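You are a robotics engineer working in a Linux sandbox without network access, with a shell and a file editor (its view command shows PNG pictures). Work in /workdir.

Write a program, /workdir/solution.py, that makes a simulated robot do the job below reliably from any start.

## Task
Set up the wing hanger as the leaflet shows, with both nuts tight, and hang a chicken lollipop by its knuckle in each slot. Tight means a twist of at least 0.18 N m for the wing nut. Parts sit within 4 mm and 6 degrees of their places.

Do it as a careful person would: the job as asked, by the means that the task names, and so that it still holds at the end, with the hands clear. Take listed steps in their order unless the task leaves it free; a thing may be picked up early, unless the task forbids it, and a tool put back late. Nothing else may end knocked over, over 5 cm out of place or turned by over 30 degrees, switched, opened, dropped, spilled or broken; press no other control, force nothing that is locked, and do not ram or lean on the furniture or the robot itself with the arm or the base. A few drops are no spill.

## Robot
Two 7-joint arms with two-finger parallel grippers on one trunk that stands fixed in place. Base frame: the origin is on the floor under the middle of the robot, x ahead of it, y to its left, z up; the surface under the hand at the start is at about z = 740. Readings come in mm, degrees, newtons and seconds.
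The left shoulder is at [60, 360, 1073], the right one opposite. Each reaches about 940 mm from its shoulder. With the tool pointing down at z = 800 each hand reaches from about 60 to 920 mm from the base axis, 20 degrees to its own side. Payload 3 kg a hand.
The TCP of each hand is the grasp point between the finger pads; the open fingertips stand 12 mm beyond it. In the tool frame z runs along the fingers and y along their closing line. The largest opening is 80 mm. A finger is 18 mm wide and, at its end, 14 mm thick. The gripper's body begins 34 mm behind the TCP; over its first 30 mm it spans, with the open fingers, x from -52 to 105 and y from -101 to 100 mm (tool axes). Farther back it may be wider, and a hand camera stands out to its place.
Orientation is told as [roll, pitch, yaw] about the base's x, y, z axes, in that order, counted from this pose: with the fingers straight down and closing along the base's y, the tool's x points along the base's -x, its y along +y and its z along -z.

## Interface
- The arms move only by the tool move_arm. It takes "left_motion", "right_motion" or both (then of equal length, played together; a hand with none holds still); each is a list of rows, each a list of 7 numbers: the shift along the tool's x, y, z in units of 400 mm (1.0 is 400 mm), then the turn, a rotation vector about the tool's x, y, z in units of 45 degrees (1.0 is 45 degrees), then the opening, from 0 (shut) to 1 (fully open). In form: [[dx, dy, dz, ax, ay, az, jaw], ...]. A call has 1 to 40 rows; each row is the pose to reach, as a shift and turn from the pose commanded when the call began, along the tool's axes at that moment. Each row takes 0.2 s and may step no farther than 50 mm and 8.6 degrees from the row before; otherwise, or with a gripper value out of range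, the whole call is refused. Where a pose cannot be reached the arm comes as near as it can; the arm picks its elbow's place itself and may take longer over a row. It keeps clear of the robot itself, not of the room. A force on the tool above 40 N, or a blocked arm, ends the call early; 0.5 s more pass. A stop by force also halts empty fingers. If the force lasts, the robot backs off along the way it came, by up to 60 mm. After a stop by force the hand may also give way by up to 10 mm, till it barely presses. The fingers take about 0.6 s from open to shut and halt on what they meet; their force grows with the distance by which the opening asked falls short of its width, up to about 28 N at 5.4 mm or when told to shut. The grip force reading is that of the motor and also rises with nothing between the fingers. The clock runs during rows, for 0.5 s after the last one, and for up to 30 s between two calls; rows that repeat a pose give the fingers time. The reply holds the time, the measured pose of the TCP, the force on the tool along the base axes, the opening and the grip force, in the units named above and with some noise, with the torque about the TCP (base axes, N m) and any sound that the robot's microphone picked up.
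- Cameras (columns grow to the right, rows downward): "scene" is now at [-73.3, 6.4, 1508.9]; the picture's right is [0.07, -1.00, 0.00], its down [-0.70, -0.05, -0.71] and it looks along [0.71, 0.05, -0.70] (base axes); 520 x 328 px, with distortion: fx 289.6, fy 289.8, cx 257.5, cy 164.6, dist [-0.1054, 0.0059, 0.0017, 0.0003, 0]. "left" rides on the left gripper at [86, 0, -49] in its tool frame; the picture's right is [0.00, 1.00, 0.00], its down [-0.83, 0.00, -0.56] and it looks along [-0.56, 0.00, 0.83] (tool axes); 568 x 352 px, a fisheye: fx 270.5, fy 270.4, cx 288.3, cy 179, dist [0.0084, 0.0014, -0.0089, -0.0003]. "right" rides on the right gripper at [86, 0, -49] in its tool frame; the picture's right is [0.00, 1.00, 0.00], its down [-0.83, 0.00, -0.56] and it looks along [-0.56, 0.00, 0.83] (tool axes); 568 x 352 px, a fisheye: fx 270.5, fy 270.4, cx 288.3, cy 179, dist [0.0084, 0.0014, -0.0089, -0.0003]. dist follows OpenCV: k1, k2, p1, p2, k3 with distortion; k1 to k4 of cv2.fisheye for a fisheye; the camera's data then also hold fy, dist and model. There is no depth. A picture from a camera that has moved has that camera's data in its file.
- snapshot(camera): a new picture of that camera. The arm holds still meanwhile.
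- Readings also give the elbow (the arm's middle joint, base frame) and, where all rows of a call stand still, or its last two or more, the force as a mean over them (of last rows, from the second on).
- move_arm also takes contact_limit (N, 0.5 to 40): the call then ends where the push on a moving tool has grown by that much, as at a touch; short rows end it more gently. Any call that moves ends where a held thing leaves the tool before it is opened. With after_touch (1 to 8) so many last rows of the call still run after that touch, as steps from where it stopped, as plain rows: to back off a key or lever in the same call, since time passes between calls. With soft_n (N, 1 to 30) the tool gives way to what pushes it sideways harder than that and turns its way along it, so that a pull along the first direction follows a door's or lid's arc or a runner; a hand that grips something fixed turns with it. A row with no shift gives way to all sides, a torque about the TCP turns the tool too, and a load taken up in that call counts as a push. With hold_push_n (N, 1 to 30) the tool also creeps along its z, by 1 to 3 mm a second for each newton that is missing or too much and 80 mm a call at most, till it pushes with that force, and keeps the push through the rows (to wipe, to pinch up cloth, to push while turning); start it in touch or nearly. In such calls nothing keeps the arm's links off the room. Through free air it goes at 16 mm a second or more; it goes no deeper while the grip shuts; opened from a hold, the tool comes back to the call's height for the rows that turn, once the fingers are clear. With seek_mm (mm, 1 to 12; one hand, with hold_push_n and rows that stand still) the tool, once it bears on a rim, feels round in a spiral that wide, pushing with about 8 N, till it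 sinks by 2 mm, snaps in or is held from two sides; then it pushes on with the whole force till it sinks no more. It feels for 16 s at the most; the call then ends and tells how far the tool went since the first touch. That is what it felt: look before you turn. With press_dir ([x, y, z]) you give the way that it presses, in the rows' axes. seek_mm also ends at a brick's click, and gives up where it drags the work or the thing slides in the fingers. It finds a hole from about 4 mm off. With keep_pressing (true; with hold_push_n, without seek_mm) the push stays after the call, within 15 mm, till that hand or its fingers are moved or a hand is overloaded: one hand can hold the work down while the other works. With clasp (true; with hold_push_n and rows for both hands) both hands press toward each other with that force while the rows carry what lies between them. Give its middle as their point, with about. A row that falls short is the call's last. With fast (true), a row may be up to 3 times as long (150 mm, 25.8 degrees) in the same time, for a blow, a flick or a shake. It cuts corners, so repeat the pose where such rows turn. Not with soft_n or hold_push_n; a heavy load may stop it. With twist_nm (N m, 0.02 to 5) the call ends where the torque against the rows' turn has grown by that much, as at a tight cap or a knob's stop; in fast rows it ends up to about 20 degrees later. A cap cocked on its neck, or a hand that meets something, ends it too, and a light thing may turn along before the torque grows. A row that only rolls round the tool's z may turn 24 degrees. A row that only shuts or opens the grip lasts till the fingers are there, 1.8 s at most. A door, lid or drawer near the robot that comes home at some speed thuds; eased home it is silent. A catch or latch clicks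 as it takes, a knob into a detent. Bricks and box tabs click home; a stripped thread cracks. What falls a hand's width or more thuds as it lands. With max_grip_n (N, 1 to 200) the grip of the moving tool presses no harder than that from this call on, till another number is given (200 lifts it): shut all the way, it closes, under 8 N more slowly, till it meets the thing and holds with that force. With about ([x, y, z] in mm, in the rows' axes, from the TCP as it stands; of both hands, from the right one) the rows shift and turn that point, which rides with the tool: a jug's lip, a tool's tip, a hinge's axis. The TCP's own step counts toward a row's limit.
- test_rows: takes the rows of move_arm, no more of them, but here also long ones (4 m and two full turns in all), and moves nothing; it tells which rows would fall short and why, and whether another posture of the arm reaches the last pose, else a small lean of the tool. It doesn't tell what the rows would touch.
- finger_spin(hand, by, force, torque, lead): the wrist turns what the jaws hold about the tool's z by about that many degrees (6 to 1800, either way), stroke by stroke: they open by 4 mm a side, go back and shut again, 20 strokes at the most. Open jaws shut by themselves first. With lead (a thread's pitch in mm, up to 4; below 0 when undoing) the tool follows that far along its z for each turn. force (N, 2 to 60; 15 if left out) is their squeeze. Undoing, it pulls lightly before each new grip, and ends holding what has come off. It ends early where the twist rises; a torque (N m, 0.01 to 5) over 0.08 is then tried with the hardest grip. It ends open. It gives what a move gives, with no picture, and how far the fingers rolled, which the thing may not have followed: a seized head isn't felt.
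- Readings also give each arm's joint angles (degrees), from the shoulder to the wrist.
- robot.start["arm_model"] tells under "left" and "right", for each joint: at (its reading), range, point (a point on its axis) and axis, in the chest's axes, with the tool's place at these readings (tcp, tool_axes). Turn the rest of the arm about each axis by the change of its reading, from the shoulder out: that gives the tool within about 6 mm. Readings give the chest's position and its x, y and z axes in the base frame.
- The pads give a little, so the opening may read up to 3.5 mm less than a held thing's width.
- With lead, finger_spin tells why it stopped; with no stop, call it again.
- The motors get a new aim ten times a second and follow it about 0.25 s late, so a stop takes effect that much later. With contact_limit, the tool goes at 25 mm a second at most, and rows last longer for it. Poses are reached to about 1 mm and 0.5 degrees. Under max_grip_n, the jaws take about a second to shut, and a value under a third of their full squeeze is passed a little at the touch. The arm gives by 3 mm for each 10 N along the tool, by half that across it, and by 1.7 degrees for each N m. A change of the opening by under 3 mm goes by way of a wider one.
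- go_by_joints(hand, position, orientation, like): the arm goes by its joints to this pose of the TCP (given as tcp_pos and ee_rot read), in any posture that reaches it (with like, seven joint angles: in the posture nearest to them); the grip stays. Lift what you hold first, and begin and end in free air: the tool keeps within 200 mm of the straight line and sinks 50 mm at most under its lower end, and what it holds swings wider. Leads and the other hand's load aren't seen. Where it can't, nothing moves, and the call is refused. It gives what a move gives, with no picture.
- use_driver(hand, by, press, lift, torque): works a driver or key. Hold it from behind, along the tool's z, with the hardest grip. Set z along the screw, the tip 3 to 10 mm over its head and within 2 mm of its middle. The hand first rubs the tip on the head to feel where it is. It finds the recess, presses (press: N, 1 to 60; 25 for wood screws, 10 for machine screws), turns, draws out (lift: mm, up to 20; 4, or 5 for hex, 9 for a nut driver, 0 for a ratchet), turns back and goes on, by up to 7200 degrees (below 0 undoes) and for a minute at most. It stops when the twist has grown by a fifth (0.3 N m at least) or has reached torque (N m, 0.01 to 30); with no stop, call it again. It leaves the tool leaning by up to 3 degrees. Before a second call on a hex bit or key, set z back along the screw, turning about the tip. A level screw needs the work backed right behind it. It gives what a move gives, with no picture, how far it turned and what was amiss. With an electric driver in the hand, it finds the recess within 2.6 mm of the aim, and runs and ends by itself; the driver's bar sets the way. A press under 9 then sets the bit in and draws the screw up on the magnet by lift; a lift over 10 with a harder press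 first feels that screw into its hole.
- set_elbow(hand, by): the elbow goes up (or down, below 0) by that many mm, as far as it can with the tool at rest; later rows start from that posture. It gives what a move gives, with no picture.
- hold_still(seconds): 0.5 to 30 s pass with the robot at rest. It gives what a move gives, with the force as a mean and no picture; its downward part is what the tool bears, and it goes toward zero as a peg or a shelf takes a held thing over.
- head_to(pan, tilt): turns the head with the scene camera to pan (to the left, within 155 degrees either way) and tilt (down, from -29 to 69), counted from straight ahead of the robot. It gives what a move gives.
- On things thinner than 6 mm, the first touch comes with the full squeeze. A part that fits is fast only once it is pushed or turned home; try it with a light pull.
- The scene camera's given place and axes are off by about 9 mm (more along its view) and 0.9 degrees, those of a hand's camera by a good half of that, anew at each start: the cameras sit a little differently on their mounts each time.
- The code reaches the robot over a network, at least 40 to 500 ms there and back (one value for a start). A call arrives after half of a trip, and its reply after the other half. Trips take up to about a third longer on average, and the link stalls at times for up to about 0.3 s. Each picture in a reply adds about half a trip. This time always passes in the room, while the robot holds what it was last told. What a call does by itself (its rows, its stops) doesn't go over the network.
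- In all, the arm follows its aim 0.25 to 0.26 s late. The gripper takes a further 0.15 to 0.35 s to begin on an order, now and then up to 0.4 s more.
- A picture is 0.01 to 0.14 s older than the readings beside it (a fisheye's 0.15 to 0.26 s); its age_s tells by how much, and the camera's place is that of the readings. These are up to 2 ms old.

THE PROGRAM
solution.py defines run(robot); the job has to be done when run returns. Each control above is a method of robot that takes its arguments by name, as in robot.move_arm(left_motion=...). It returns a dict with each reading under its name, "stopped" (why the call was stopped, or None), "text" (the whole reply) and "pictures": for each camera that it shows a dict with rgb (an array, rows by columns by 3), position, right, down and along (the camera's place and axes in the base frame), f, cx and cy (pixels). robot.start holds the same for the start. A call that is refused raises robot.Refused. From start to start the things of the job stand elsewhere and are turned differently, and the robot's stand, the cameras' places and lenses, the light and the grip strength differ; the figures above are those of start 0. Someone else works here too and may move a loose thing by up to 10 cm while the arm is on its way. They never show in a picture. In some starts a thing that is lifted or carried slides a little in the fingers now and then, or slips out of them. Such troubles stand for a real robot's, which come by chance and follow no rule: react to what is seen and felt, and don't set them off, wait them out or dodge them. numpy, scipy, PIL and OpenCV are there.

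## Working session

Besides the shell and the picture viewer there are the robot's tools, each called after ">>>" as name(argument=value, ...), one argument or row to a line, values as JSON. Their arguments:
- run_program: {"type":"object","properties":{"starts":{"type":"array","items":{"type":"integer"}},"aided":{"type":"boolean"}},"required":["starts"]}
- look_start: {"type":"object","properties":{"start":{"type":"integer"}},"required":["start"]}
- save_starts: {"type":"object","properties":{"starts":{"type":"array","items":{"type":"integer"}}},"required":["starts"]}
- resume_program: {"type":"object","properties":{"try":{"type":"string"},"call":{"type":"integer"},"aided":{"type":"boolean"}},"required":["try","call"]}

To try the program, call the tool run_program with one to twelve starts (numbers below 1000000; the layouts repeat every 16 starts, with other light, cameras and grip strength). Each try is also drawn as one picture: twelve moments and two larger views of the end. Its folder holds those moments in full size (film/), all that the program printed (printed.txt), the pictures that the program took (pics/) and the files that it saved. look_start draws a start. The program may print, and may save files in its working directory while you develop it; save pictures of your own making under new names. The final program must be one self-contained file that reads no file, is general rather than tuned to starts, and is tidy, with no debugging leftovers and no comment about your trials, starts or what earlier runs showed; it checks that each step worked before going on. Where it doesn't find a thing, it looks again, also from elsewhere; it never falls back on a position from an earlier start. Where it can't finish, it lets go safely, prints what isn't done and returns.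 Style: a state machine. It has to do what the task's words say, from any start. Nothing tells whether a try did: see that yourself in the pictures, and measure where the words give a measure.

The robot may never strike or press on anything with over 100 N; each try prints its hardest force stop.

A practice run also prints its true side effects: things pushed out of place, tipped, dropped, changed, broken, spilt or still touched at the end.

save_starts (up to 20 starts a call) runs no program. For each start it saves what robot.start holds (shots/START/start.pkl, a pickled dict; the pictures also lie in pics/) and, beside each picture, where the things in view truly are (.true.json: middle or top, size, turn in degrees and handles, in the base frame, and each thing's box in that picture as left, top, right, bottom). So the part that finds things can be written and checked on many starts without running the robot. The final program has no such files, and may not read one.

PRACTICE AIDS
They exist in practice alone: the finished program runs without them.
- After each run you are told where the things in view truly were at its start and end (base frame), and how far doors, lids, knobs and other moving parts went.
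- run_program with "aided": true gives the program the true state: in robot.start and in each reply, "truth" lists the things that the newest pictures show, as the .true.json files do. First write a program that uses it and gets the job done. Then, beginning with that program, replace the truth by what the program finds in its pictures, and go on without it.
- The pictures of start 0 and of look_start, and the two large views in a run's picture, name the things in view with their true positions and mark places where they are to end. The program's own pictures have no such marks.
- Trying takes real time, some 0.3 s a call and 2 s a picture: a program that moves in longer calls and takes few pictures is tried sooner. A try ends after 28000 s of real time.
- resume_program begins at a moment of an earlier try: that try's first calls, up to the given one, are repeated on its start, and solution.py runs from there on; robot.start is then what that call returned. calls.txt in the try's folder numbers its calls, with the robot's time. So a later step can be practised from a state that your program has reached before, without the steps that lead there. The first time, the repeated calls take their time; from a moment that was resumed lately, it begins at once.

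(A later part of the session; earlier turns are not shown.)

```bash
cd /workdir; cat src/p3.py src/p4.py
```

```text
from p2 import *


# ---------------------------------------------------------------------------------------------------- the things

POST_Y, SLOT_YS = 125.0, (69.0, 23.0, -23.0, -69.0)
BOARD_THICKNESS = 10.0
UPRIGHT = 25.0


def pan_shape():
    sockets = [row for y, (size, sign) in product((POST_Y, -POST_Y), ((22.5, -1), (15.3, 1)))
               for row in face(rectangle(size, size, y), 32.2, 3.8, sign)]
    return [Edges(prism(rectangle(130, 300), 1.5, 18, 7, sign=1) + sockets)]


def post_parts():
    shaft = [row for row in prism(rectangle(13.7, 13.7), 0, 100, 5, crease=True) if row[0][2] < 100]
    top = face(rectangle(13.7, 13.7), 100, 2.7) + face(circle(3, 8), 117, 9)
    return [[Edges(shaft)], [Edges(top), Cone(3, 102, 3, 116, 7)]]


def rail_shape():
    cuts = [-93.0] + [y + side * 5.4 for y in SLOT_YS[::-1] for side in (-1, 1)] + [93.0]
    half = [(21.8, -140)]
    for a, b in zip(cuts[::2], cuts[1::2]):
        half += [(21.8, a), (39.4, a), (44, a + 4.6), (44, b - 4.6), (39.4, b), (21.8, b)]
    half += [(21.8, 140)]
    holes = face(circle(4.3, 8, POST_Y), 4, 9) + face(circle(4.3, 8, -POST_Y), 4, 9)
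    return [Placed([Edges(prism(half + [(-x, -y) for x, y in half], 0, 4, 6) + holes)], rigid(yaw=90))]


def nut_shape():
    outline = [(7.6, 3), (10.1, 4), (16.3, 10.4), (16.3, 17.3), (14.3, 20.3), (10.3, 20.3), (8, 17.9), (6.5, 10.5)]
    wing = [Edges([row for row in prism(outline, -1.8, 1.8, 2.2, crease=True) if row[0][0] > 7.3 or row[0][1] > 10.5])]
    foot = [row for row in prism(circle(8, 20), 0, 1, 9, crease=True) if row[0][2] == 0]
    top = [row for row in prism(circle(6.9, 18), 9, 11, 9, crease=True) if row[0][2] == 11 and abs(row[0][1]) > 1.5]
    return [Edges(foot + top + face(circle(3.3, 9), 11, 9)), Cone(8, 0, 6.9, 11, 4),
            Placed(wing, rigid(roll=90)), Placed(wing, rigid(yaw=180, roll=90))]


PAN_SHAPE = pan_shape()
MEAT = Bulb((0, 3, 9, 15, 22, 30, 37, 41), (11.5, 14.9, 17.3, 17.7, 16.8, 13.6, 8.7, 5), 28)
KNUCKLE = Bulb((66.5, 69.5, 75, 80.5, 84), (4.2, 7.5, 9, 7.8, 3.8), 20)
LEAFLET_SHEET = rigid(pitch=-62) @ rigid((150, 0, 0))
LEAFLET_SHAPE = [Placed([Edges(face(rectangle(300, 420), 0, 14, -1))], LEAFLET_SHEET)]


def balls_along(a, b, radius):
    """Overlapping balls (x, y, z, radius) from one point to another."""
    return np.linspace((*a, radius), (*b, radius), 2 + int(norm(np.subtract(b, a)) / (1.2 * radius)))


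def balls_at(pose, balls):
    return np.c_[mapped(pose, balls[:, :3]), balls[:, 3]]


PAN_BALLS = np.vstack([balls_along((-60, y, 11), (60, y, 11), 8) for y in (-146, 146)]
                      + [balls_along((x, -146, 11), (x, 146, 11), 8) for x in (-61, 61)]
                      + [balls_along((0, y, 10), (0, y, 20), 16) for y in (-POST_Y, POST_Y)])
LEAFLET_BALLS = balls_at(LEAFLET_SHEET, np.vstack([balls_along((x, -195, -12), (x, 195, -12), 24)
                                                   for x in range(-140, 141, 28)]))


def lying(tilt, height, middle, spin=0.0):
    """A pose of rest with the thing's axis tilted toward x and its middle over the origin."""
    return rigid((-middle * np.sin(np.radians(tilt)), 0, height), 0, tilt) @ rigid(yaw=spin)


def colour_step(views, rich, pale, weights, share=50):
    """By how much the given share of the rich points at least is more strongly coloured than the pale ones."""
    steps = []
    for view in views:
        a, b = (sample(view.tone, view.project(points))[view.shows(points)] @ weights for points in (rich, pale))
        if len(a) and len(b):
            steps.append(np.percentile(a, 100 - share) - np.median(b))
    return np.mean(steps) if steps else 0.0


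def post_marks(views, pose):
    """The edges of a lying post end where it does, unlike those of a board or a dish."""
    if tilt_of(pose) < UPRIGHT:
        return 0.0
    return -0.2 - likeness(POST.shape, views, pose, np.outer([-90, 90], pose[:3, 2]), 1).max()


def nut_marks(views, pose):
    """A nut is greyer than what it lies on."""
    around = mapped(pose, 9 * Z) + [(x, y, -8) for x, y in circle(27, 16)]
    metal = mapped(pose, [(0, 0, 3), (0, 0, 7), (11, 0, 9), (-11, 0, 9), (12.5, 0, 15), (-12.5, 0, 15)])
    return 0.2 * np.clip(colour_step(views, around, metal, [0, 1, 1], 75), -1, 0.6)


def lollipop_marks(views, pose):
    """A lollipop has red meat and a pale knuckle, where a drumette is of one colour."""
    meat = mapped(pose, [(x, y, 14) for x, y in circle(8, 8)])
    knuckle = mapped(pose, [(x, y, 76) for x, y in circle(4, 6)])
    return 0.3 * min(colour_step(views, meat, knuckle, [-0.7, 1, 1]), 2.0)


@dataclass(eq=False)
class Grip:
    height: float            # of the grasp point over the thing's foot
    width: float             # between the shut jaws
    opening: float           # of the jaws before and after


@dataclass(eq=False)
class Kind:
    """What is known of a kind of thing. Its z runs up from its foot; the jaws close on it along its y."""
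    name: str
    parts: list              # of its shape, each of which has to show
    balls: np.ndarray        # the room that it takes
    rests: list              # the ways it can rest on a level surface, each with the yaws worth trying
    middle: float            # the height of the point that stands out in a picture
    grip: Grip               # when it stands
    side_grip: Grip          # when it lies
    period: float            # the turn after which it is the same again; 0 if it is round
    least_score: float       # that counts as seeing it
    marks: object = None     # what adds to its score besides its edges

    @property
    def shape(self):
        return sum(self.parts, [])


POST = Kind("post", post_parts(), balls_along((0, 0, 9), (0, 0, 110), 9),
            [(rigid(), range(0, 90, 15)), (lying(90, 7, 55), range(0, 360, 8))],
            middle=55, grip=Grip(88, 14, 36), side_grip=Grip(86, 14, 40),
            period=90, least_score=0.21, marks=post_marks)
RAIL = Kind("rail", [rail_shape()],
            np.vstack([balls_along((-x, y, z), (x, y, z), 10)
                       for x, y, z in ((85, -36, 4), (132, -13, 4), (132, 13, 4), (85, 36, 4), (40, 0, 13))]),
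            [(rigid(), range(0, 180, 5))],
            middle=4, grip=Grip(19.5, 10, 36), side_grip=None,
            period=180, least_score=0.4)
NUT = Kind("nut", [nut_shape()], balls_along((-8, 0, 10), (8, 0, 10), 10),
           [(rigid(), range(0, 180, 15))] + [(lying(tilt, height, 9, spin), range(0, 360, 15))
                                             for tilt, height, spin in ((96, 8, 77), (96, 8, 103), (117, 10.5, 90))],
           middle=9, grip=Grip(23.5, 3.5, 28), side_grip=Grip(14, 31, 48),
           period=180, least_score=0.31, marks=nut_marks)
LOLLIPOP = Kind("lollipop", [[MEAT, Cone(4, 43, 4, 66, 8), KNUCKLE]],
                np.array([(0, 0, 18, 18), (0, 0, 42, 8), (0, 0, 58, 6), (0, 0, 75, 9)]),
                [(rigid(), [0]), (lying(99, 20.9, 18), range(0, 360, 6))],
                middle=18, grip=Grip(79, 16.5, 34), side_grip=Grip(75, 17, 36),
                period=0, least_score=0.96, marks=lollipop_marks)
MEAT_GRIP = Grip(19, 34, 54)


@dataclass(eq=False)
class Thing:
    kind: Kind
    pose: np.ndarray
    score: float = 0.0

    @property
    def middle(self):
        return mapped(self.pose, self.kind.middle * Z)

    @property
    def upright(self):
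        return tilt_of(self.pose) < UPRIGHT

    @property
    def balls(self):
        return balls_at(self.pose, self.kind.balls)

    @property
    def bottom(self):
        return (self.balls[:, 2] - self.balls[:, 3]).min()

    def seen_from(self, frame):
        return Thing(self.kind, inverse(frame) @ self.pose, self.score)

    def carried_by(self, frame):
        return Thing(self.kind, frame @ self.pose, self.score)


# ---------------------------------------------------------------------------------------------------- finding

def find_pan(view, centre, span):
    """The pose of the dark oblong within span of the centre that best matches the pan, or None."""
    light = np.log(cv2.GaussianBlur(view.rgb, (0, 0), 1).mean(2, dtype=np.float32) + 8)
    places = grid(span, 10) + centre + 10 * Z
    inside = grid(40, 20) * [1, 3, 0]
    sides = [np.linspace(a, b, 7) for a, b in (((-85, -130, 0), (-85, 130, 0)), ((90, -130, 0), (90, 130, 0)),
                                               ((-50, 170, 0), (50, 170, 0)), ((-50, -170, 0), (50, -170, 0)))]
    best, pose = 0.3, None
    for yaw in range(-90, 90, 6):
        dark, *around = (sample(light, view.project(places[:, None] + mapped(rigid(yaw=yaw), points))).mean(1)
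                         for points in (inside, *sides))
        contrast = (np.min(around, 0) + np.mean(around, 0)) / 2 - dark
        if contrast.max() > best:
            best, pose = contrast.max(), rigid(places[contrast.argmax()] - 10 * Z, yaw)
    return None if pose is None else fit(PAN_SHAPE, [view], pose, [15, 15, 0, 0, 0, 5])[0]


def find_leaflet(view, seen_pan, pan):
    """The pose of the leaflet, or None. The view is first turned till the pan that it shows is in its true place."""
    seen, true = (unit((pose[:3, 3] - view.eye) @ view.axes) for pose in (seen_pan, pan))
    view.remount(np.r_[0, 0, 0, np.degrees(np.cross(seen, true))])
    poses = [pan @ rigid((170, 30, -BOARD_THICKNESS), yaw) for yaw in range(-30, 31, 3)]
    score, pose = sweep([LEAFLET_SHAPE], [view], poses, grid(150, 6), 1.5)[0]
    return pose if score > 0.15 else None


def sweep(parts, views, poses, shifts, blur):
    """Each of the poses at the shift that suits it best, with its likeness; the best come first."""
    found = []
    for pose in poses:
        scores = np.min([likeness(part, views, pose, shifts, blur) for part in parts], 0)
        found.append((scores.max(), rigid(shifts[scores.argmax()]) @ pose))
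    return sorted(found, key=lambda guess: -guess[0])


def blobs(kind, views, centre, span):
    """Places around the centre where something of a nut's or a lollipop's size stands out in all views."""
    step, window, least = (1.5, 31, 0.15) if kind is NUT else (3.0, 41, 0.3)
    points = grid(span + 40, step) + centre + (kind.middle - 4) * Z
    points = points.reshape(round(np.sqrt(len(points))), -1, 3)
    maps = []
    for view in views:
        rgb = sample(view.rgb, view.project(points))
        odd = tone_of(rgb) - tone_of(cv2.medianBlur(rgb, window))
        salience = np.minimum(norm(odd, axis=2), 1.0) if kind is NUT else odd[..., 1]
        maps.append(cv2.GaussianBlur(salience * view.shows(points), (0, 0), 3.5))
    salience = np.min(maps, 0)
    peaks = (salience == cv2.dilate(salience, np.ones((13, 13)))) & (salience > least)
    peaks &= np.abs(points - centre)[..., :2].max(2) <= span
    return points[peaks][np.argsort(-salience[peaks])]


def outlines(kind, views, centre, span):
    """Places around the centre where the edges in the views suggest a post or the rail."""
    points = []
    for rest, yaws in kind.rests:
        step, used = (3, views) if kind is POST and tilt_of(rest) < UPRIGHT else (5, views[:1])
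        best = [sweep(kind.parts, used, [rigid(tile, yaw) @ rest for yaw in yaws], grid(30, step), step / 2)[0]
                for tile in grid(span + 29, 60) + centre]
        points += [thing.middle for thing in ranked(Thing(kind, pose, score) for score, pose in best)[:5]]
    return points


def ranked(things):
    return sorted(things, key=lambda thing: -thing.score)


def refine(thing, views):
    """The thing, fitted to the views and scored. A standing post shows its height badly, so that stays."""
    kind = thing.kind
    lean = 6.0 if kind is RAIL or not thing.upright else 0.0
    rise = 0.0 if kind is POST and thing.upright else 4.0
    pose, _ = fit(kind.shape, views, thing.pose, [4, 4, rise, lean, lean, 8], pivot=rigid(thing.middle))
    score = min(likeness(part, views, pose)[0] for part in kind.parts)
    return Thing(kind, pose, score + (kind.marks(views, pose) if kind.marks else 0))


def recognise(kind, views, point, board):
    """The ways in which a thing of this kind may rest near the point, on the board or on the table."""
    step, guesses = 2.0 if kind is NUT else 3.0, []
    for (rest, yaws), height in product(kind.rests, (board, board - BOARD_THICKNESS)):
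        poses = [rigid((*point[:2], height), yaw) @ rest for yaw in yaws]
        score, pose = sweep(kind.parts, views, poses, grid(12, step), step / 2)[0]
        guesses.append(Thing(kind, pose, score))
    return [refine(guess, views) for guess in ranked(guesses)[:4]]


def detect(kind, views, centre, span, taken, hints=()):
    """The things of this kind within span of a centre on the board's level, but not inside the taken balls."""
    def free(point):
        return (norm(taken[:, :3] - point, axis=1) > taken[:, 3] + 3).all() and all(view.shows(point) for view in views)

    points = [*hints, *filter(free, (blobs if kind in (NUT, LOLLIPOP) else outlines)(kind, views, centre, span))]
    things = []
    for thing in ranked(thing for point in points[:10] for thing in recognise(kind, views, point, centre[2])):
        resting = -BOARD_THICKNESS - 10 < thing.bottom - centre[2] < 12 and free(thing.middle)
        if thing.score > kind.least_score and resting and not any(overlap(thing, other) for other in things):
            things.append(thing)
    return things


def overlap(one, other):
    """Whether two things take much the same room, and so are one."""
    a, b = one.balls, other.balls
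    return bool((cdist(a[:, :3], b[:, :3]) < 0.65 * (a[:, 3:] + b[:, 3])).any())
from p3 import *


# ---------------------------------------------------------------------------------------------------- the arms

OPEN = 80.0
WRIST_BACK, WRIST_ASIDE, ARM_LENGTH = 207.0, 88.0, 715.0
HALF_TURN = 179.0
GIVE_PER_NEWTON = np.array([0.15, 0.15, 0.3])


class Setback(Exception):
    """A step did not go as planned."""


class Hand:
    """One arm with its gripper and camera. aim is the commanded pose, load the thing that it holds."""

    def __init__(self, robot, side):
        self.robot, self.side, self.reply = robot, side, robot.start
        self.sign = 1 if side == "left" else -1
        first_joint = np.array(robot.start["arm_model"][side]["point"][0])
        self.shoulder = robot.start["chest position"] + first_joint @ np.array(robot.start["chest axes"])
        self.rest_pose = at(self.shoulder + [280, 20 * self.sign, -43])
        self.aim = self.rest_pose
        self.aim, self.jaw = self.pose, OPEN
        self.mount = np.zeros(6)
        self.load = None

    def reading(self, name):
        return np.array(self.reply[f"{self.side}_{name}"])

    @property
    def pose(self):
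        turn = rigid(self.reading("tcp_pos"), *self.reading("ee_rot")[::-1])
        return tool_pose(turn @ DOWN, self.aim[3])

    @property
    def gap(self):
        return float(self.reading("finger_gap"))

    def slack(self, pose):
        """By how much the arm could stretch beyond the pose."""
        along = tool_frame(pose)[:3, 2]
        arm = pose[:3] - WRIST_BACK * along - self.shoulder
        return ARM_LENGTH - np.hypot(arm @ along, norm(np.cross(arm, along)) - WRIST_ASIDE)

    def easy_yaw(self, point):
        """The yaw at which the wrist is in the middle of its range."""
        return bearing(point[:3] - self.shoulder) - 45 * self.sign

    def winding(self, pose):
        """About how far the wrist is from the middle of its range."""
        return pose[3] - self.easy_yaw(pose) - self.sign * max(0, pose[4])

    def reaches(self, pose):
        return self.slack(pose) > 6 and abs(self.winding(pose)) < 145

    def drawn_in(self, pose):
        """The pose, moved toward the shoulder till it is well within reach."""
        while self.slack(pose) < 20 and apart(pose, self.shoulder) > 100:
            pose = moved(pose, 5 * heading(bearing(self.shoulder - pose[:3])))
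        return pose

    def rows(self, poses, jaw):
        base = inverse(tool_frame(self.aim))
        steps = [base @ tool_frame(pose) for pose in poses]
        return [[*step[:3, 3] / 400, *Rotation.from_matrix(step[:3, :3]).as_rotvec(degrees=True) / 45, jaw / OPEN]
                for step in steps]

    def send(self, poses, jaw, **options):
        """Plays the poses; False if the hand stopped on the way or fell short."""
        while poses:
            within = np.abs(np.array(poses[:40])[:, 3] - self.aim[3]) < HALF_TURN + 0.5
            count = len(within) if within.all() else within.argmin()
            self.reply = self.robot.move_arm(**{f"{self.side}_motion": self.rows(poses[:count], jaw)}, **options)
            self.aim, self.jaw, poses = poses[count - 1], jaw, poses[count:]
            short = "out of reach" in self.reply["text"] and norm((self.pose - self.aim)[:3]) > 5
            if self.reply["stopped"] or short:
                self.aim = self.pose
                return False
        return True

    def path(self, stops, pace=40.0, turn=8.0):
        poses, last = [], self.aim
        for stop in stops:
            count = int(np.ceil(max(1, norm((stop - last)[:3]) / pace, norm((stop - last)[3:]) / turn)))
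            poses += list(np.linspace(last, stop, count + 1)[1:])
            last = stop
        return poses

    def try_move(self, *stops, jaw=None, pace=40.0, turn=8.0, rest=0, **options):
        poses = self.path(stops, pace, turn)
        poses += [poses[-1] if poses else self.aim] * rest
        return self.send(poses, self.jaw if jaw is None else jaw, **options)

    def move(self, *stops, **options):
        if not self.try_move(*stops, **options):
            raise Setback(f"the {self.side} arm stopped: {self.reply['stopped'] or 'out of reach'}")

    def touch(self, shift, force, pace):
        """Shifts the hand till it meets something; True if it did."""
        met = not self.try_move(moved(self.aim, shift), pace=pace, contact_limit=force)
        if met and self.load and self.gap < 1.5:
            raise Setback(f"the {self.load.kind.name} slipped out")
        return met

    def seek(self, force):
        """Feels round for the hole that the load bears on the rim of, pushes it in, and eases off."""
        self.send([self.aim] * 2, self.jaw, hold_push_n=force, seek_mm=4, press_dir=list(-tool_frame(self.aim)[2, :3]))
        self.aim = moved(self.pose, -GIVE_PER_NEWTON * self.reading("ft_force"))
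        self.move(self.pose)

    def roll(self, angle, sink=0.0, rest=0, **options):
        """Turns the hand about its own axis, clockwise as seen from above."""
        parts = np.linspace(0, 1, 1 + int(np.ceil(abs(angle) / 23)))[1:]
        poses = [tool_pose(tool_frame(self.aim) @ rigid(part * sink * Z, part * angle), self.aim[3] - part * angle)
                 for part in parts]
        return self.send(poses + poses[-1:] * rest, self.jaw, **options)

    def grip(self, jaw):
        self.send([self.aim] * 2, jaw)

    def holds(self, grip):
        return abs(self.gap - grip.width) < max(2.0, 0.25 * grip.width)

    def settle(self, pose, load):
        """Goes to the pose and takes out the error with which the arm brings the load there."""
        for _ in range(3):
            self.move(self.aim + pose - self.pose, pace=15, rest=1)
            miss = (load.carried_by(tool_frame(pose)).balls - load.carried_by(tool_frame(self.pose)).balls)[:, :3]
            if (np.abs(miss) < [0.45, 0.45, 1.2]).all():
                break

    def look(self):
        picture = self.robot.snapshot(camera=self.side)["pictures"][self.side]
        return View(picture, self.mount, self.pose, self.gap)
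```

```bash
cd /workdir; cat src/p5.py
```

```text
from p4 import *


# ---------------------------------------------------------------------------------------------------- the table

HIGHEST_CARRY = 245.0
SPOTS = [(x, y) for x in (-170, -135) for y in range(-60, 341, 40)]


@dataclass
class Fit:
    """How a part goes down into its place."""
    depth: float             # of the place under where the part first meets its mate
    left: float              # of that depth once the part is pushed home
    slack: float             # by how much the hand may stay higher than that
    force: float


FITS = {POST: Fit(28, 0, 12, 6), RAIL: Fit(17, 0, 6, 7), NUT: Fit(13, 6, 3, 3)}


@dataclass(eq=False)
class Place:
    """Where a thing is to end, in the pan's frame."""
    name: str
    kind: Kind
    pose: np.ndarray
    filled: bool = False
    setbacks: int = 0
    plan: object = None      # by which it was filled
    twist: float = 0.0       # that a nut has been given, in N m
    inspected: bool = False


def places_in_order():
    sides = (("right", -POST_Y), ("left", POST_Y))
    return ([Place(f"the {side} post", POST, rigid((0, y, 4))) for side, y in sides]
            + [Place("the rail", RAIL, rigid((0, 0, 104), 90))]
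            + [Place(f"the {side} wing nut", NUT, rigid((0, y, 108))) for side, y in sides]
            + [Place(f"the lollipop in {row} slot {number}", LOLLIPOP, rigid((x, y, 40)))
               for row, x in (("far", 27), ("near", -27)) for number, y in enumerate(SLOT_YS, 1)])


class Room:
    """What is known of the table top. origin is where the pan first stood, on the board."""

    def __init__(self):
        self.origin = self.pan = None
        self.places = places_in_order()
        self.fixtures = []
        self.loose = []
        self.decoys = []

    @property
    def board(self):
        return self.origin[2, 3]

    def point(self, x, y):
        return mapped(self.origin, (x, y, 0))

    def seat(self, place):
        return self.pan @ place.pose

    def things(self, kind):
        return [thing for thing in self.loose if thing.kind is kind]

    def balls(self, but=()):
        """The room that is taken, without that of the given loose things."""
        mounted = [Thing(place.kind, self.seat(place)) for place in self.places if place.filled]
        return np.vstack([balls_at(self.pan, PAN_BALLS), *self.fixtures]
                         + [thing.balls for thing in mounted + self.loose if thing not in but])

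    def find(self, kind, views, centre, span, trusted):
        """Notes the things that the views show; unless they are trusted, a better earlier sighting stays."""
        taken = np.vstack([self.balls(but=self.things(kind)), *self.decoys])
        found = detect(kind, views, level(at(centre), self.board)[:3], span, taken, [centre] if trusted else [])
        for thing in found:
            same = [other for other in self.things(kind) if overlap(thing, other)]
            if trusted or all(thing.score > other.score for other in same):
                self.loose = [other for other in self.loose if other not in same] + [thing]
        return found

    def hanger_in(self, views, kind):
        """The pan's pose by those parts of the hanger that a thing of this kind has to line up with."""
        mates = {POST: POST, RAIL: POST, NUT: RAIL, LOLLIPOP: RAIL}[kind]
        shape = [Placed(mates.shape, place.pose) for place in self.places if place.filled and place.kind is mates]
        shape += [] if kind is LOLLIPOP else PAN_SHAPE

        def fitted(guess):
            pose, _ = fit(shape, views, guess, [4, 4, 0, 0, 0, 2])
            return likeness(shape, views, pose)[0], pose

        score, pan = fitted(self.pan)
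        if score < 0.28:
            turned = [self.pan @ rigid(yaw=yaw) for yaw in range(-32, 33, 4)]
            far_score, far_pan = fitted(sweep([shape], views, turned, grid(120, 4), 3)[0][1])
            return far_pan if far_score > max(0.33, 1.4 * score) else self.pan
        return pan

    def way_out(self, place):
        """The direction in which a thing leaves its place."""
        return np.sign(place.pose[0, 3]) * self.pan[:3, 0] if place.kind is LOLLIPOP else Z

    def staging(self, place):
        """The shift from a place to where a thing is held for a last look before it goes in."""
        return 47 * self.way_out(place) + 14 * Z if place.kind is LOLLIPOP else (FITS[place.kind].depth + 20) * Z

    def at_place(self, place, views):
        """The thing that the views show in the place or a little way out of it, or None."""
        kind, shape = place.kind, [KNUCKLE] if place.kind is LOLLIPOP else place.kind.shape
        poses = [self.seat(place) @ rigid(yaw=yaw) for yaw in (range(0, 180, 12) if kind is NUT else [0])]
        ways = np.outer(range(0, 16 if kind is LOLLIPOP else 7, 3), self.way_out(place))
        _, pose = sweep([shape], views, poses, (grid(2, 1)[:, None] + ways).reshape(-1, 3), 1)[0]
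        pose, _ = fit(shape, views, pose, [2, 2, 2, 0, 0, 0 if kind is LOLLIPOP else 5])
        return Thing(kind, pose) if likeness(shape, views, pose)[0] > 0.15 else None

    def sits(self, thing, place):
        return thing is not None and norm(thing.pose[:3, 3] - self.seat(place)[:3, 3]) < 3.2


def clearance(balls, pose, jaw, load=None, tips=True):
    """The least distance between the balls and the hand at a pose with its load."""
    half = jaw / 2
    boxes = np.array([(-9, 9, half + 14, 0, 12), (-9, 9, half + 23, -8, 0), (-9, 9, half + 33, -17, -8),
                      (-12, 12, half + 52, -34, -17), (-45, 45, 101, -48, -34), (-52, 88, 101, -60, -48),
                      (-52, 105, 101, -250, -60)][0 if tips else 2:])
    low, high = boxes[:, [0, 2, 3]] * [1, -1, 1], boxes[:, [1, 2, 4]]
    local = mapped(inverse(tool_frame(pose)), balls[:, :3])
    gaps = norm(local[:, None] - np.clip(local[:, None], low, high), axis=2) - balls[:, 3:]
    return min(gaps.min(), spacing(np.c_[local, balls[:, 3]], load.balls)) if load else gaps.min()


def spacing(one, other):
    """The least distance between two sets of balls."""
    return (cdist(one[:, :3], other[:, :3]) - one[:, 3:] - other[:, 3]).min()


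# ---------------------------------------------------------------------------------------------------- planning

PITCHES = (0, -12, -24)
SIDEWAYS = 77.0


@dataclass(eq=False)
class Plan:
    """How a hand takes a thing and where it puts it: into its place or, as the given result, on a free spot."""
    cost: float
    hand: Hand
    thing: Thing
    grip: Grip
    pick: np.ndarray
    put: np.ndarray
    result: Thing = None
    hold: np.ndarray = None  # the hand's frame in that of the place

    @property
    def load(self):
        return self.thing.seen_from(tool_frame(self.pick))


def holds(hand, kind, pose, pitch, turns=None):
    """The poses in which the hand holds a standing thing with its fingers leaning by the pitch."""
    return [tool_pose(pose @ rigid(kind.grip.height * Z, turn, pitch) @ DOWN, hand.easy_yaw(pose[:3, 3]))
            for turn in (range(0, 360, kind.period or 15) if turns is None else turns)]


class Planner:
    """Chooses the thing, the hand and the grasp for a place."""

    def __init__(self, room, hands):
        self.room, self.hands = room, hands
        self.failed_picks = []

    def plan(self, place, favourite, busy_hand):
        """The easiest way to fill the place, else the easiest move that makes that possible, else None."""
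        things = self.room.things(place.kind)
        plans = [plan for thing in things if thing.upright for plan in self.installs(thing, place)]
        if not plans:
            plans = [plan for thing in things
                     for plan in (self.relays(thing, place) if thing.upright else self.rightings(thing))]
        return min(plans, default=None, key=lambda plan: plan.cost - 10 * plan.thing.score
                   - 30 * (plan.thing is favourite) - 2 * (plan.hand is busy_hand))

    def effort(self, hand, pose, grip, balls, tips=True):
        """How awkward a pose is; infinite if it is out of reach or too tight."""
        if not (hand.reaches(pose) and hand.reaches(level(pose, self.room.board + HIGHEST_CARRY - 15))):
            return np.inf
        free = clearance(balls, pose, grip.opening, tips=tips)
        failed = sum(norm((pose - pick) * [1, 1, 1, 1.5, 2, 2]) < 20 for pick in self.failed_picks)
        return (np.inf if free < 1 else 0.5 * max(0, 18 - free) + 0.04 * max(0, 50 - hand.slack(pose))
                + 0.02 * abs(pose[3]) + 0.1 * max(0, -pose[4]) + 15 * failed)

    def easiest(self, hand, poses, grip, balls, tips=True):
        return min(((self.effort(hand, pose, grip, balls, tips), pose) for pose in poses), key=lambda pair: pair[0])

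    def picks(self, thing, pitches, balls):
        for hand, pitch in product(self.hands, pitches):
            cost, pick = self.easiest(hand, holds(hand, thing.kind, thing.pose, pitch), thing.kind.grip, balls)
            if cost < np.inf:
                yield cost, hand, pitch, pick

    def installs(self, thing, place, but=()):
        kind, seat, balls = thing.kind, self.room.seat(place), self.room.balls(but=(thing, *but))
        for cost, hand, pitch, pick in self.picks(thing, PITCHES if kind in (POST, LOLLIPOP) else [0], balls):
            easy = hand.easy_yaw(seat[:3, 3])
            turns = {LOLLIPOP: (0, -15, 15), NUT: [np.clip(0, easy - 25, easy + 55) - yaw_of(seat)]}.get(kind)
            puts = [put for put in holds(hand, kind, seat, pitch, turns)
                    if self.effort(hand, moved(put, self.room.staging(place)), kind.grip, balls, False) < np.inf]
            if puts:
                extra, put = self.easiest(hand, puts, kind.grip, balls, False)
                if extra < np.inf:
                    yield Plan(cost + extra + 0.01 * apart(pick, put), hand, thing, kind.grip, pick, put,
                               hold=inverse(seat) @ tool_frame(put))

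    def on_spots(self, thing, pose):
        """The thing in the given pose about each spot where it has room."""
        balls = self.room.balls(but=[thing])
        results = [Thing(thing.kind, self.room.origin @ rigid((x, y, 0)) @ pose, thing.score) for x, y in SPOTS]
        return [result for result in results if spacing(balls, result.balls) > 22]

    def set_downs(self, cost, hand, thing, grip, pick, results):
        balls = self.room.balls(but=[thing])
        for result in results:
            put = tool_pose(result.pose @ inverse(thing.pose) @ tool_frame(pick), hand.easy_yaw(result.middle))
            extra = self.effort(hand, put, grip, balls)
            if extra < np.inf:
                yield Plan(cost + extra + 0.01 * apart(pick, put), hand, thing, grip, pick, put, result)

    def standing(self, thing):
        """The thing standing on each spot where it has room, turned in several ways."""
        turns = (90, 270) if thing.kind is RAIL else range(0, 360, 90)
        return [result for turn in turns for result in self.on_spots(thing, rigid(yaw=turn))]

    def relays(self, thing, place):
        """Moves of a standing thing to a spot from where it can be put into its place."""
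        picks = list(self.picks(thing, [0] if thing.kind is RAIL else PITCHES, self.room.balls(but=[thing])))
        for result in self.standing(thing) if picks else []:
            onward = next(self.installs(result, place, but=[thing]), None)
            for cost, hand, _, pick in picks if onward else []:
                yield from self.set_downs(cost + onward.cost, hand, thing, thing.kind.grip, pick, [result])

    def rightings(self, thing):
        if thing.kind.side_grip:
            yield from self.stand_ups(thing)
            yield from self.lays(thing)

    def stand_ups(self, thing):
        """The hand takes a lying thing by its top end and turns sideways, which sets the thing upright.

        Its camera then comes near the table, so this is not done beyond the middle of the steel dish.
        """
        grip, balls = thing.kind.side_grip, self.room.balls(but=[thing])
        point = mapped(thing.pose, grip.height * Z)
        lean, release, height = (96, 58, 20) if thing.kind is NUT else (SIDEWAYS, SIDEWAYS, grip.height)
        for hand in self.hands if mapped(inverse(self.room.origin), point)[1] > -250 else []:
            yaw = hand.easy_yaw(point) + wrap(bearing(-thing.pose[:3, 2]) - hand.easy_yaw(point))
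            pick = at(point, yaw, lean - tilt_of(thing.pose))
            cost = self.effort(hand, pick, grip, balls)
            for result in self.on_spots(thing, rigid()) if cost < np.inf else []:
                put = at(result.pose[:3, 3] + height * Z, 90 * hand.sign, release)
                extra = self.effort(hand, put, grip, balls)
                if extra < np.inf:
                    yield Plan(cost + extra + 0.01 * apart(pick, put), hand, thing, grip, pick, put, result)

    def lays(self, thing):
        """The hand takes a lying thing from above and lays it on a spot from where it can be stood up."""
        kind, direction, balls = thing.kind, bearing(thing.pose[:3, 2]), self.room.balls(but=[thing])
        grip, offsets, rolls = kind.side_grip, [0], [0]
        if kind is LOLLIPOP:
            grip, offsets, rolls = MEAT_GRIP, range(-45, 46, 15), (0, -20, 20)
        point, picks = mapped(thing.pose, grip.height * Z) + (4 * Z if kind is LOLLIPOP else 0), []
        for hand, pitch, turn, offset, roll in product(self.hands, (*PITCHES, -36), (0, 180), offsets, rolls):
            easy = hand.easy_yaw(point)
            pick = at(point, easy + wrap(direction + turn + offset - easy), pitch, roll)
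            picks.append((self.effort(hand, pick, grip, balls) + 0.2 * abs(offset) + 0.5 * abs(roll), hand, pick))
        picks = [choice for choice in sorted(picks, key=lambda choice: choice[0])[:8] if choice[0] < np.inf]
        centred = rigid(-np.r_[thing.balls[:, :2].mean(0), thing.bottom]) @ thing.pose
        for aim in range(0, 360, 90) if picks else []:
            for result in self.on_spots(thing, rigid(yaw=aim - direction) @ centred):
                onward = next(self.stand_ups(result), None)
                for cost, hand, pick in picks if onward else []:
                    yield from self.set_downs(cost + onward.cost + 10, hand, thing, grip, pick, [result])
```

```bash
cd /workdir; cat src/p6.py
```

```text
from p5 import *


# ---------------------------------------------------------------------------------------------------- the job

TABLE_MIDDLE = np.array([650.0, 0.0, 740 + BOARD_THICKNESS])
CALIBRATION_POSES = np.array([(-40, 30, 240, 0, 0, 0), (-40, -20, 165, 20, 0, 22), (-10, 80, 160, 75, 10, 0),
                              (-20, 60, 150, 0, 20, 0), (-100, 40, 150, 0, -22, 0), (-40, 120, 165, -20, 0, -22),
                              (0, 120, 165, -85, -5, 0)], float)
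FIRST_LOOKS = {POST: [(-40, 215)], NUT: [(-170, 310)], RAIL: [(-170, 60)],
               LOLLIPOP: [(-150, -230), (-150, -440), (70, -440), (70, -230)]}
ZONES = list(product((-170, 50), range(-440, 441, 220)))
HOVER = 58.0
TIGHT_ENOUGH, TIGHTEN_TO = 0.22, 0.30
SETBACKS_PER_PLACE, SETBACKS_IN_ALL = 9, 40


class State(Enum):
    CALIBRATE = auto()
    SURVEY = auto()
    CHOOSE = auto()
    SEARCH = auto()
    EXAMINE = auto()
    PICK = auto()
    SET_DOWN = auto()
    INSTALL = auto()
    TIGHTEN = auto()
    CHECK = auto()
    ADJUST = auto()
    RECOVER = auto()
    INSPECT = auto()
    FINISH = auto()
    DONE = auto()


class Job:
    """The state machine. Each state is the method of its name, which gives the next state or raises a Setback."""

    def __init__(self, robot):
        self.robot = robot
        self.hands = [Hand(robot, "right"), Hand(robot, "left")]
        self.hand = self.hands[0]
        self.room = Room()
        self.planner = Planner(self.room, self.hands)
        self.place = self.room.places[0]
        self.plan = None
        self.examined = None        # the thing that has just been measured from close by
        self.lost_at = None         # where a thing has just gone missing
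        self.failed_in = None
        self.setbacks = 0

    def run(self):
        state = State.CALIBRATE
        while state is not State.DONE:
            try:
                state = getattr(self, state.name.lower())()
            except (Setback, self.robot.Refused, np.linalg.LinAlgError) as trouble:
                print(f"{self.place.name}: {trouble}")
                self.failed_in = state
                self.setbacks += 1
                self.place.setbacks += 1
                state = State.RECOVER if self.setbacks < SETBACKS_IN_ALL else State.FINISH

    # ------------------------------------------------------------------------------------------------ states

    def calibrate(self):
        """Finds the pan and the leaflet, and how each hand's camera sits on its mount."""
        for hand in self.hands:
            hand.move(hand.rest_pose, jaw=OPEN)
        self.robot.head_to(pan=(0, 20, -20)[self.setbacks % 3], tilt=48)
        self.hand.move(rest=2)
        scene = View(self.robot.snapshot(camera="scene")["pictures"]["scene"])
        pan = seen_pan = find_pan(scene, TABLE_MIDDLE, 330)
        for hand in self.hands:
            self.hand = hand
            pan = self.calibrate_camera(hand, pan)
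            hand.move(level(hand.aim, hand.rest_pose[2] - 60), hand.rest_pose)
        leaflet = find_leaflet(scene, seen_pan, pan)
        self.room.origin = self.room.pan = pan
        self.room.fixtures = [] if leaflet is None else [balls_at(leaflet, LEAFLET_BALLS)]
        return State.SURVEY

    def survey(self):
        """Looks beside and before the pan for the parts and the lollipops."""
        for kind, zones in FIRST_LOOKS.items():
            for zone in zones:
                self.scan(kind, self.room.point(*zone))
            if kind is POST:
                feet = [post.pose[:3, 3] for post in self.room.things(POST) if post.upright]
                self.room.fixtures += [balls_along(a, b, 24) for a, b in product(feet, feet) if apart(a, b) < 100]
        return State.CHOOSE

    def choose(self):
        """Takes the next place in the leaflet's order and plans how to fill it."""
        empty = [place for place in self.room.places if not place.filled]
        if not empty:
            return State.INSPECT
        hopeful = [place for place in empty if place.kind is empty[0].kind and place.setbacks < SETBACKS_PER_PLACE]
        if not hopeful:
            return State.FINISH
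        self.place = hopeful[0]
        self.plan = self.planner.plan(self.place, self.examined, self.hand)
        if self.plan is None:
            return State.SEARCH
        return State.PICK if self.plan.thing is self.examined else State.EXAMINE

    def search(self):
        """Looks over the whole table for a thing that can be reached, each time from a little elsewhere."""
        kind, offset = self.place.kind, 45 * heading(130 * self.place.setbacks)
        for zone in sorted(ZONES, key=lambda zone: cdist([zone], FIRST_LOOKS[kind]).min()):
            if self.scan(kind, self.room.point(*zone) + offset) and self.planner.plan(self.place, None, None):
                return State.CHOOSE
        self.room.decoys = []
        self.place.setbacks += 3
        raise Setback(f"no {kind.name} is to be found within reach")

    def examine(self):
        """Measures the chosen thing and its neighbours from close by; for the rail, which hides it, the hanger too."""
        thing, room, hand = self.plan.thing, self.room, self.use(self.plan.hand)
        if thing.kind is RAIL:
            room.pan = room.hanger_in(self.look_twice(hand, room.pan[:3, 3], room.board + 190), RAIL)
        middle = thing.balls[:, :3].mean(0)
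        top = (thing.balls[:, 2] + thing.balls[:, 3]).max()
        views = self.look_twice(hand, middle, max(top + 65, room.board + 112))
        room.loose.remove(thing)
        found = room.find(thing.kind, views, thing.middle, 95 if thing.kind is LOLLIPOP else 40, trusted=True)
        self.examined = min(found, default=None, key=lambda other: apart(other.middle, thing.middle))
        if self.examined is None or apart(self.examined.middle, thing.middle) > 30:
            room.decoys.append([*thing.middle, 12])
            self.lost_at = thing.middle
            raise Setback(f"the {thing.kind.name} is not where it was seen")
        return State.CHOOSE

    def pick(self):
        plan, hand, thing = self.plan, self.use(self.plan.hand), self.plan.thing
        self.examined, self.lost_at = None, thing.middle
        self.travel(hand, up(plan.pick, HOVER), plan.grip.opening)
        self.room.loose.remove(thing)
        if likeness(thing.kind.shape, [hand.look()], thing.pose, grid(2, 1), 1).max() < 0.12:
            raise Setback(f"the {thing.kind.name} has been moved")

        self.planner.failed_picks.append(plan.pick)
        hand.settle(up(plan.pick, HOVER), plan.load)
        if hand.touch((9 - HOVER) * Z, 4, pace=5) and hand.pose[2] > max(plan.pick[2] + 9, thing.bottom + 16):
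            raise Setback(f"something is in the way of the fingers at the {thing.kind.name}")
        if thing.upright:
            hand.settle(plan.pick, plan.load)
        elif hand.touch((plan.pick[2] - 1 - hand.pose[2]) * Z, 2.5, pace=2):
            hand.move(up(hand.aim, 0.7))
        hand.grip(0)
        if not hand.holds(plan.grip):
            raise Setback(f"the fingers missed the {thing.kind.name}")

        hand.load, self.lost_at = plan.load, None
        hand.move(up(hand.aim, 25), up(hand.aim, HOVER), pace=15)
        self.planner.failed_picks.pop()
        return State.SET_DOWN if plan.result else State.INSTALL

    def set_down(self):
        """Puts the load on its spot, to be taken from there in another way."""
        plan, hand = self.plan, self.hand
        self.travel(hand, up(plan.put, 22))
        hand.touch(-34 * Z, 2.5, pace=2.5)
        hand.move(up(hand.aim, 0.6))
        self.let_go(hand, plan.grip.opening)
        self.room.loose.append(plan.result)
        return State.CHOOSE

    def install(self):
        """Takes a last look at the hanger and at the load, and puts the load into its place."""
        hand, place, room, plan = self.hand, self.place, self.room, self.plan
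        seat = room.seat(place)
        self.travel(hand, moved(tool_pose(seat @ plan.hold, plan.put[3]), room.staging(place)))
        if not hand.holds(plan.grip):
            raise Setback(f"the {place.kind.name} slipped out")
        view = hand.look()
        pan = room.pan if place.kind is RAIL else room.hanger_in([view], place.kind)
        if apart((pan @ place.pose)[:3, 3], seat[:3, 3]) > 4:
            room.pan = pan
            raise Setback("the hanger has been moved")
        place.plan, place.twist = plan, 0.0
        return self.put_in(tool_pose(seat @ plan.hold @ inverse(slide_in_hand(hand.load, view)), plan.put[3]))

    def tighten(self):
        """Runs the nut in the hand down its thread by half turns, then tightens it to a measured twist."""
        hand, place, last_yaw = self.hand, self.place, self.plan.put[3] - HALF_TURN / 2
        lowest = self.room.seat(place)[2, 3] + NUT.grip.height + 2.5
        unloaded = 0.0
        for _ in range(22):
            if not hand.holds(NUT.grip):
                raise Setback("the fingers missed the nut's wings")
            sink = np.clip(hand.aim[2] - lowest, 0, 0.5)
            if not hand.roll(min(HALF_TURN, hand.aim[3] - last_yaw), sink, twist_nm=0.1):
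                break
            hand.grip(44)
            if not hand.roll(-HALF_TURN, rest=2):
                raise Setback("the hand could not turn back")
            unloaded = hand.reading("ft_torque")[2]
            hand.grip(0)
        else:
            raise Setback("the nut does not get tight")
        twists = [0.0]
        while place.twist < TIGHTEN_TO and len(twists) < 26 and hand.gap < 7:
            hand.roll(2, rest=2)
            twists.append(hand.reading("ft_torque")[2] - unloaded)
            place.twist = max(place.twist, np.mean(twists[-2:]))
        self.let_go(hand, 44)
        return State.CHECK

    def check(self):
        """Looks whether the thing sits in its place, and where the hanger stands now."""
        hand, place, room = self.use(self.plan.hand), self.place, self.room
        views = self.look_twice(hand, room.seat(place)[:3, 3], room.board + 190)
        room.pan = room.hanger_in(views, place.kind)
        self.examined = room.at_place(place, views)
        place.filled = room.sits(self.examined, place) and (place.kind is not NUT or place.twist > TIGHT_ENOUGH)
        if self.examined is None:
            self.lost_at = room.seat(place)[:3, 3]
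            raise Setback("it is not in its place")
        if place.filled:
            room.decoys = []
            return State.CHOOSE
        place.setbacks += 2
        return State.ADJUST if place.setbacks < SETBACKS_PER_PLACE else State.CHOOSE

    def adjust(self):
        """Takes hold again of a thing that is nearly in its place, or not yet tight, and repeats the last step."""
        hand, plan, thing = self.hand, self.plan, self.examined
        grasp = tool_pose(thing.pose @ plan.hold, plan.put[3])
        if thing.kind is NUT:
            grasp = at(grasp[:3] + Z, plan.put[3] + wrap(yaw_of(thing.pose) - plan.put[3] - 10, 180) + 10)
        self.travel(hand, up(grasp, 30), 44 if thing.kind is NUT else plan.grip.opening)
        hand.touch(-26 * Z, 4, pace=5)
        hand.settle(grasp, plan.load)
        hand.grip(0)
        if not hand.holds(plan.grip):
            raise Setback(f"the fingers missed the {thing.kind.name}")
        if thing.kind is NUT:
            self.place.twist = 0.0
            return State.TIGHTEN
        hand.load = plan.load
        hand.move(up(hand.aim, 6), pace=5)
        return self.put_in(tool_pose(self.room.seat(self.place) @ plan.hold, plan.put[3]))

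    def recover(self):
        """Gets the hand clear after a setback, and finds out how things stand."""
        hand, room, self.examined = self.hand, self.room, None
        if room.origin is None:
            hand.try_move(level(hand.aim, hand.rest_pose[2] - 60))
            return State.CALIBRATE if self.setbacks < 4 else State.FINISH
        hand.move(rest=2)
        if hand.load and hand.holds(self.plan.grip):
            hand.move(level(hand.aim, max(hand.aim[2], room.board + 170)), pace=20)
            if self.failed_in is State.INSTALL and self.place.setbacks % 3:
                return State.INSTALL
            self.plan = self.way_to_set_down()
            return State.SET_DOWN if self.plan else State.FINISH
        if hand.load or self.failed_in is State.TIGHTEN:
            self.lost_at = hand.pose[:3]
        at_place = (self.failed_in in (State.INSTALL, State.TIGHTEN, State.ADJUST)
                    and apart(hand.pose, room.seat(self.place)[:3, 3]) < 20)
        self.let_go(hand, max(hand.jaw, self.plan.grip.opening if self.plan else 0))
        if at_place:
            self.lost_at = None
            return State.CHECK
        if self.failed_in is State.SURVEY:
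            return State.SURVEY if self.setbacks < 4 else State.CHOOSE
        lost_at, self.lost_at = self.lost_at, None
        if lost_at is not None:
            self.scan(self.place.kind, lost_at)
        return State.CHOOSE

    def inspect(self):
        """Looks the finished hanger over; whatever seems to have left its place is checked again."""
        room = self.room
        for side in (1, -1):
            places = [place for place in room.places
                      if place.kind in (NUT, LOLLIPOP) and place.pose[1, 3] * side > 0 and not place.inspected]
            if places:
                centre = mapped(room.pan, (0, 70 * side, 0))
                views = self.look_twice(self.use(self.nearest_hand(centre)), centre, room.board + 200)
                room.pan = room.hanger_in(views, LOLLIPOP)
            for place in places:
                place.inspected = True
                if not room.sits(room.at_place(place, views), place):
                    self.place, self.plan = place, place.plan
                    return State.CHECK
        return State.FINISH

    def finish(self):
        """Lets go, takes the hands away and tells what is not done."""
        hand = self.hand
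        try:
            if hand.load:
                hand.try_move(level(hand.aim, self.room.board), pace=4, contact_limit=3)
            if hand.jaw < OPEN:
                self.let_go(hand, max(hand.jaw, hand.gap + 14))
            if self.room.origin is not None:
                self.travel(hand, hand.rest_pose, OPEN)
        except (Setback, self.robot.Refused) as trouble:
            print(f"could not take the hand away: {trouble}")
        undone = [place.name for place in self.room.places if not place.filled]
        print("Not done: " + ", ".join(undone) if undone else "The hanger is set up and every slot holds a lollipop.")
        return State.DONE

    # ------------------------------------------------------------------------------------------------ moving

    def use(self, hand):
        """Makes this the working hand, with the other one out of the way."""
        if hand is not self.hand:
            self.travel(self.hand, self.hand.rest_pose, OPEN, rest=0)
            self.hand = hand
        return hand

    def nearest_hand(self, point):
        return min(self.hands, key=lambda hand: apart(hand.shoulder, point) - 20 * (hand is self.hand))

    def travel(self, hand, goal, jaw=None, rest=2):
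        """Takes the hand up, across and down to the goal, no higher than it takes to clear everything."""
        board, balls = self.room.board, self.room.balls()
        below = (hand.load.balls[:, 2] + hand.load.balls[:, 3]).max() if hand.load else 0
        for height in np.r_[board + 100 + max(12, below):board + HIGHEST_CARRY:8, board + HIGHEST_CARRY]:
            start, end = (level(pose, max(pose[2], height)) for pose in (hand.aim, goal))
            if all(clearance(balls, pose, OPEN, hand.load) > 14 for pose in np.linspace(start, end, 25)):
                break
        stops = ([start] * 2 if start[2] > hand.aim[2] + 1 else []) + ([end] * 2 if end[2] > goal[2] + 1 else [])
        hand.move(*stops, goal, jaw=jaw, pace=30 if hand.load else 42, rest=rest)

    def let_go(self, hand, opening):
        hand.load = None
        hand.grip(opening)
        rise = np.clip(self.room.board + 190 - hand.aim[2], 0, HOVER)
        hand.move(hand.aim, up(hand.aim, rise / 3), up(hand.aim, rise), pace=20)

    def put_in(self, put):
        """Brings the load the last bit of the way into its place; gives the next state."""
        hand, kind = self.hand, self.place.kind
        if kind is LOLLIPOP:
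            self.hang(hand, put)
        else:
            self.push_home(hand, put, FITS[kind])
        if kind is NUT:
            hand.load = None
            return State.TIGHTEN
        self.let_go(hand, 27 if kind is LOLLIPOP else kind.grip.opening)
        return State.CHECK

    def push_home(self, hand, put, how):
        """Lowers the load into its place; if it bears on the rim, the hand pushes harder, then feels for the hole."""
        def home():
            return hand.pose[2] < put[2] + how.left + how.slack

        above = up(put, how.depth + 5)
        hand.settle(above, hand.load)
        for force, pace in ((how.force, 4), (9, 3)):
            hand.touch((put[2] + how.left - 7 - hand.aim[2]) * Z, force, pace)
            if home():
                return
        hand.seek(how.force + 4)
        if not home():
            hand.try_move(level(hand.aim, above[2]), pace=10)
            raise Setback("it does not go into its place")

    def hang(self, hand, put):
        """Slides the lollipop's bone into the slot and lowers the knuckle onto the rail."""
        outward, along = self.room.way_out(self.place), self.room.pan[:3, 1]
        for aside in (0.0, 1.8, -1.8):
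            entry = moved(put, 29 * outward + aside * along + 8 * Z)
            hand.settle(entry, hand.load)
            hand.touch(-29.4 * outward, 3, pace=5)
            if (hand.pose - put)[:3] @ outward < 4:
                hand.touch(-14 * Z, 2.5, pace=3)
                return
            hand.move(entry, pace=10)
        hand.move(moved(entry, 20 * outward), pace=10)
        raise Setback("the bone does not go into the slot")

    def way_to_set_down(self):
        """A plan for putting the load on a free spot, or None."""
        plan = self.plan
        if plan.result:
            return plan if self.place.setbacks < SETBACKS_PER_PLACE else None
        plans = self.planner.set_downs(0, plan.hand, plan.thing, plan.grip, plan.pick, self.planner.standing(plan.thing))
        return min(plans, default=None, key=lambda other: other.cost)

    # ------------------------------------------------------------------------------------------------ looking

    def calibrate_camera(self, hand, pan):
        """Fits the pan and the camera's mount to pictures from several sides; gives the pan's pose."""
        views = []
        for pose in CALIBRATION_POSES * [1, hand.sign, 1, hand.sign, 1, hand.sign]:
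            if pan is None:
                raise Setback("the drip pan is not to be found")
            hand.move(hand.drawn_in(moved(pose, pan[:3, 3])), rest=2)
            views.append(hand.look())
            if len(views) == 1:
                pan = find_pan(views[0], pan[:3, 3], 110)
        pan, change = fit(PAN_SHAPE, views, pan, [20, 20, 10, 0, 0, 5, 10, 10, 10, 1, 1, 1], (16, 12, 8, 5, 3, 2, 2, 1.5))
        if min(likeness(PAN_SHAPE, [view], pan)[0] for view in views) < 0.45:
            raise Setback("the pictures of the drip pan do not agree")
        hand.mount = change[6:]
        return pan

    def look_twice(self, hand, point, height, pitch=0.0):
        """Two pictures of a point, from its left and its right."""
        poses = [at((point[0] - 18, point[1] + y, height), 0, pitch) for y in (42, -42)]
        shift = max((hand.drawn_in(pose) - pose for pose in poses), key=norm)
        views, balls = [], self.room.balls()
        for pose in sorted(poses + shift, key=lambda pose: apart(pose, hand.aim)):
            while clearance(balls, pose, OPEN) < 15:
                pose = moved(pose, (-4, 0, 6))
            self.travel(hand, pose, OPEN)
            views.append(hand.look())
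        return views

    def scan(self, kind, centre):
        """Notes the things of a kind that are around a point."""
        room = self.room
        near_edge = mapped(inverse(room.origin), centre)[0] < -100
        views = self.look_twice(self.use(self.nearest_hand(centre)), centre, room.board + 190, 10 * near_edge)
        return room.find(kind, views, centre, 170, trusted=False)


def slide_in_hand(load, view):
    """How the view shows the load to have slid in the fingers, in the tool's frame; a small slide is left to touch."""
    _, change = fit(load.kind.shape, [view], view.tool @ load.pose, [1, 0, 4, 0, 4, 0], (12, 9, 7, 5, 3, 2, 2), view.tool)
    slide = nudge(change)
    return slide if np.abs(load.carried_by(slide).balls - load.balls).max() > 4 else np.eye(4)


def run(robot):
    Job(robot).run()
```

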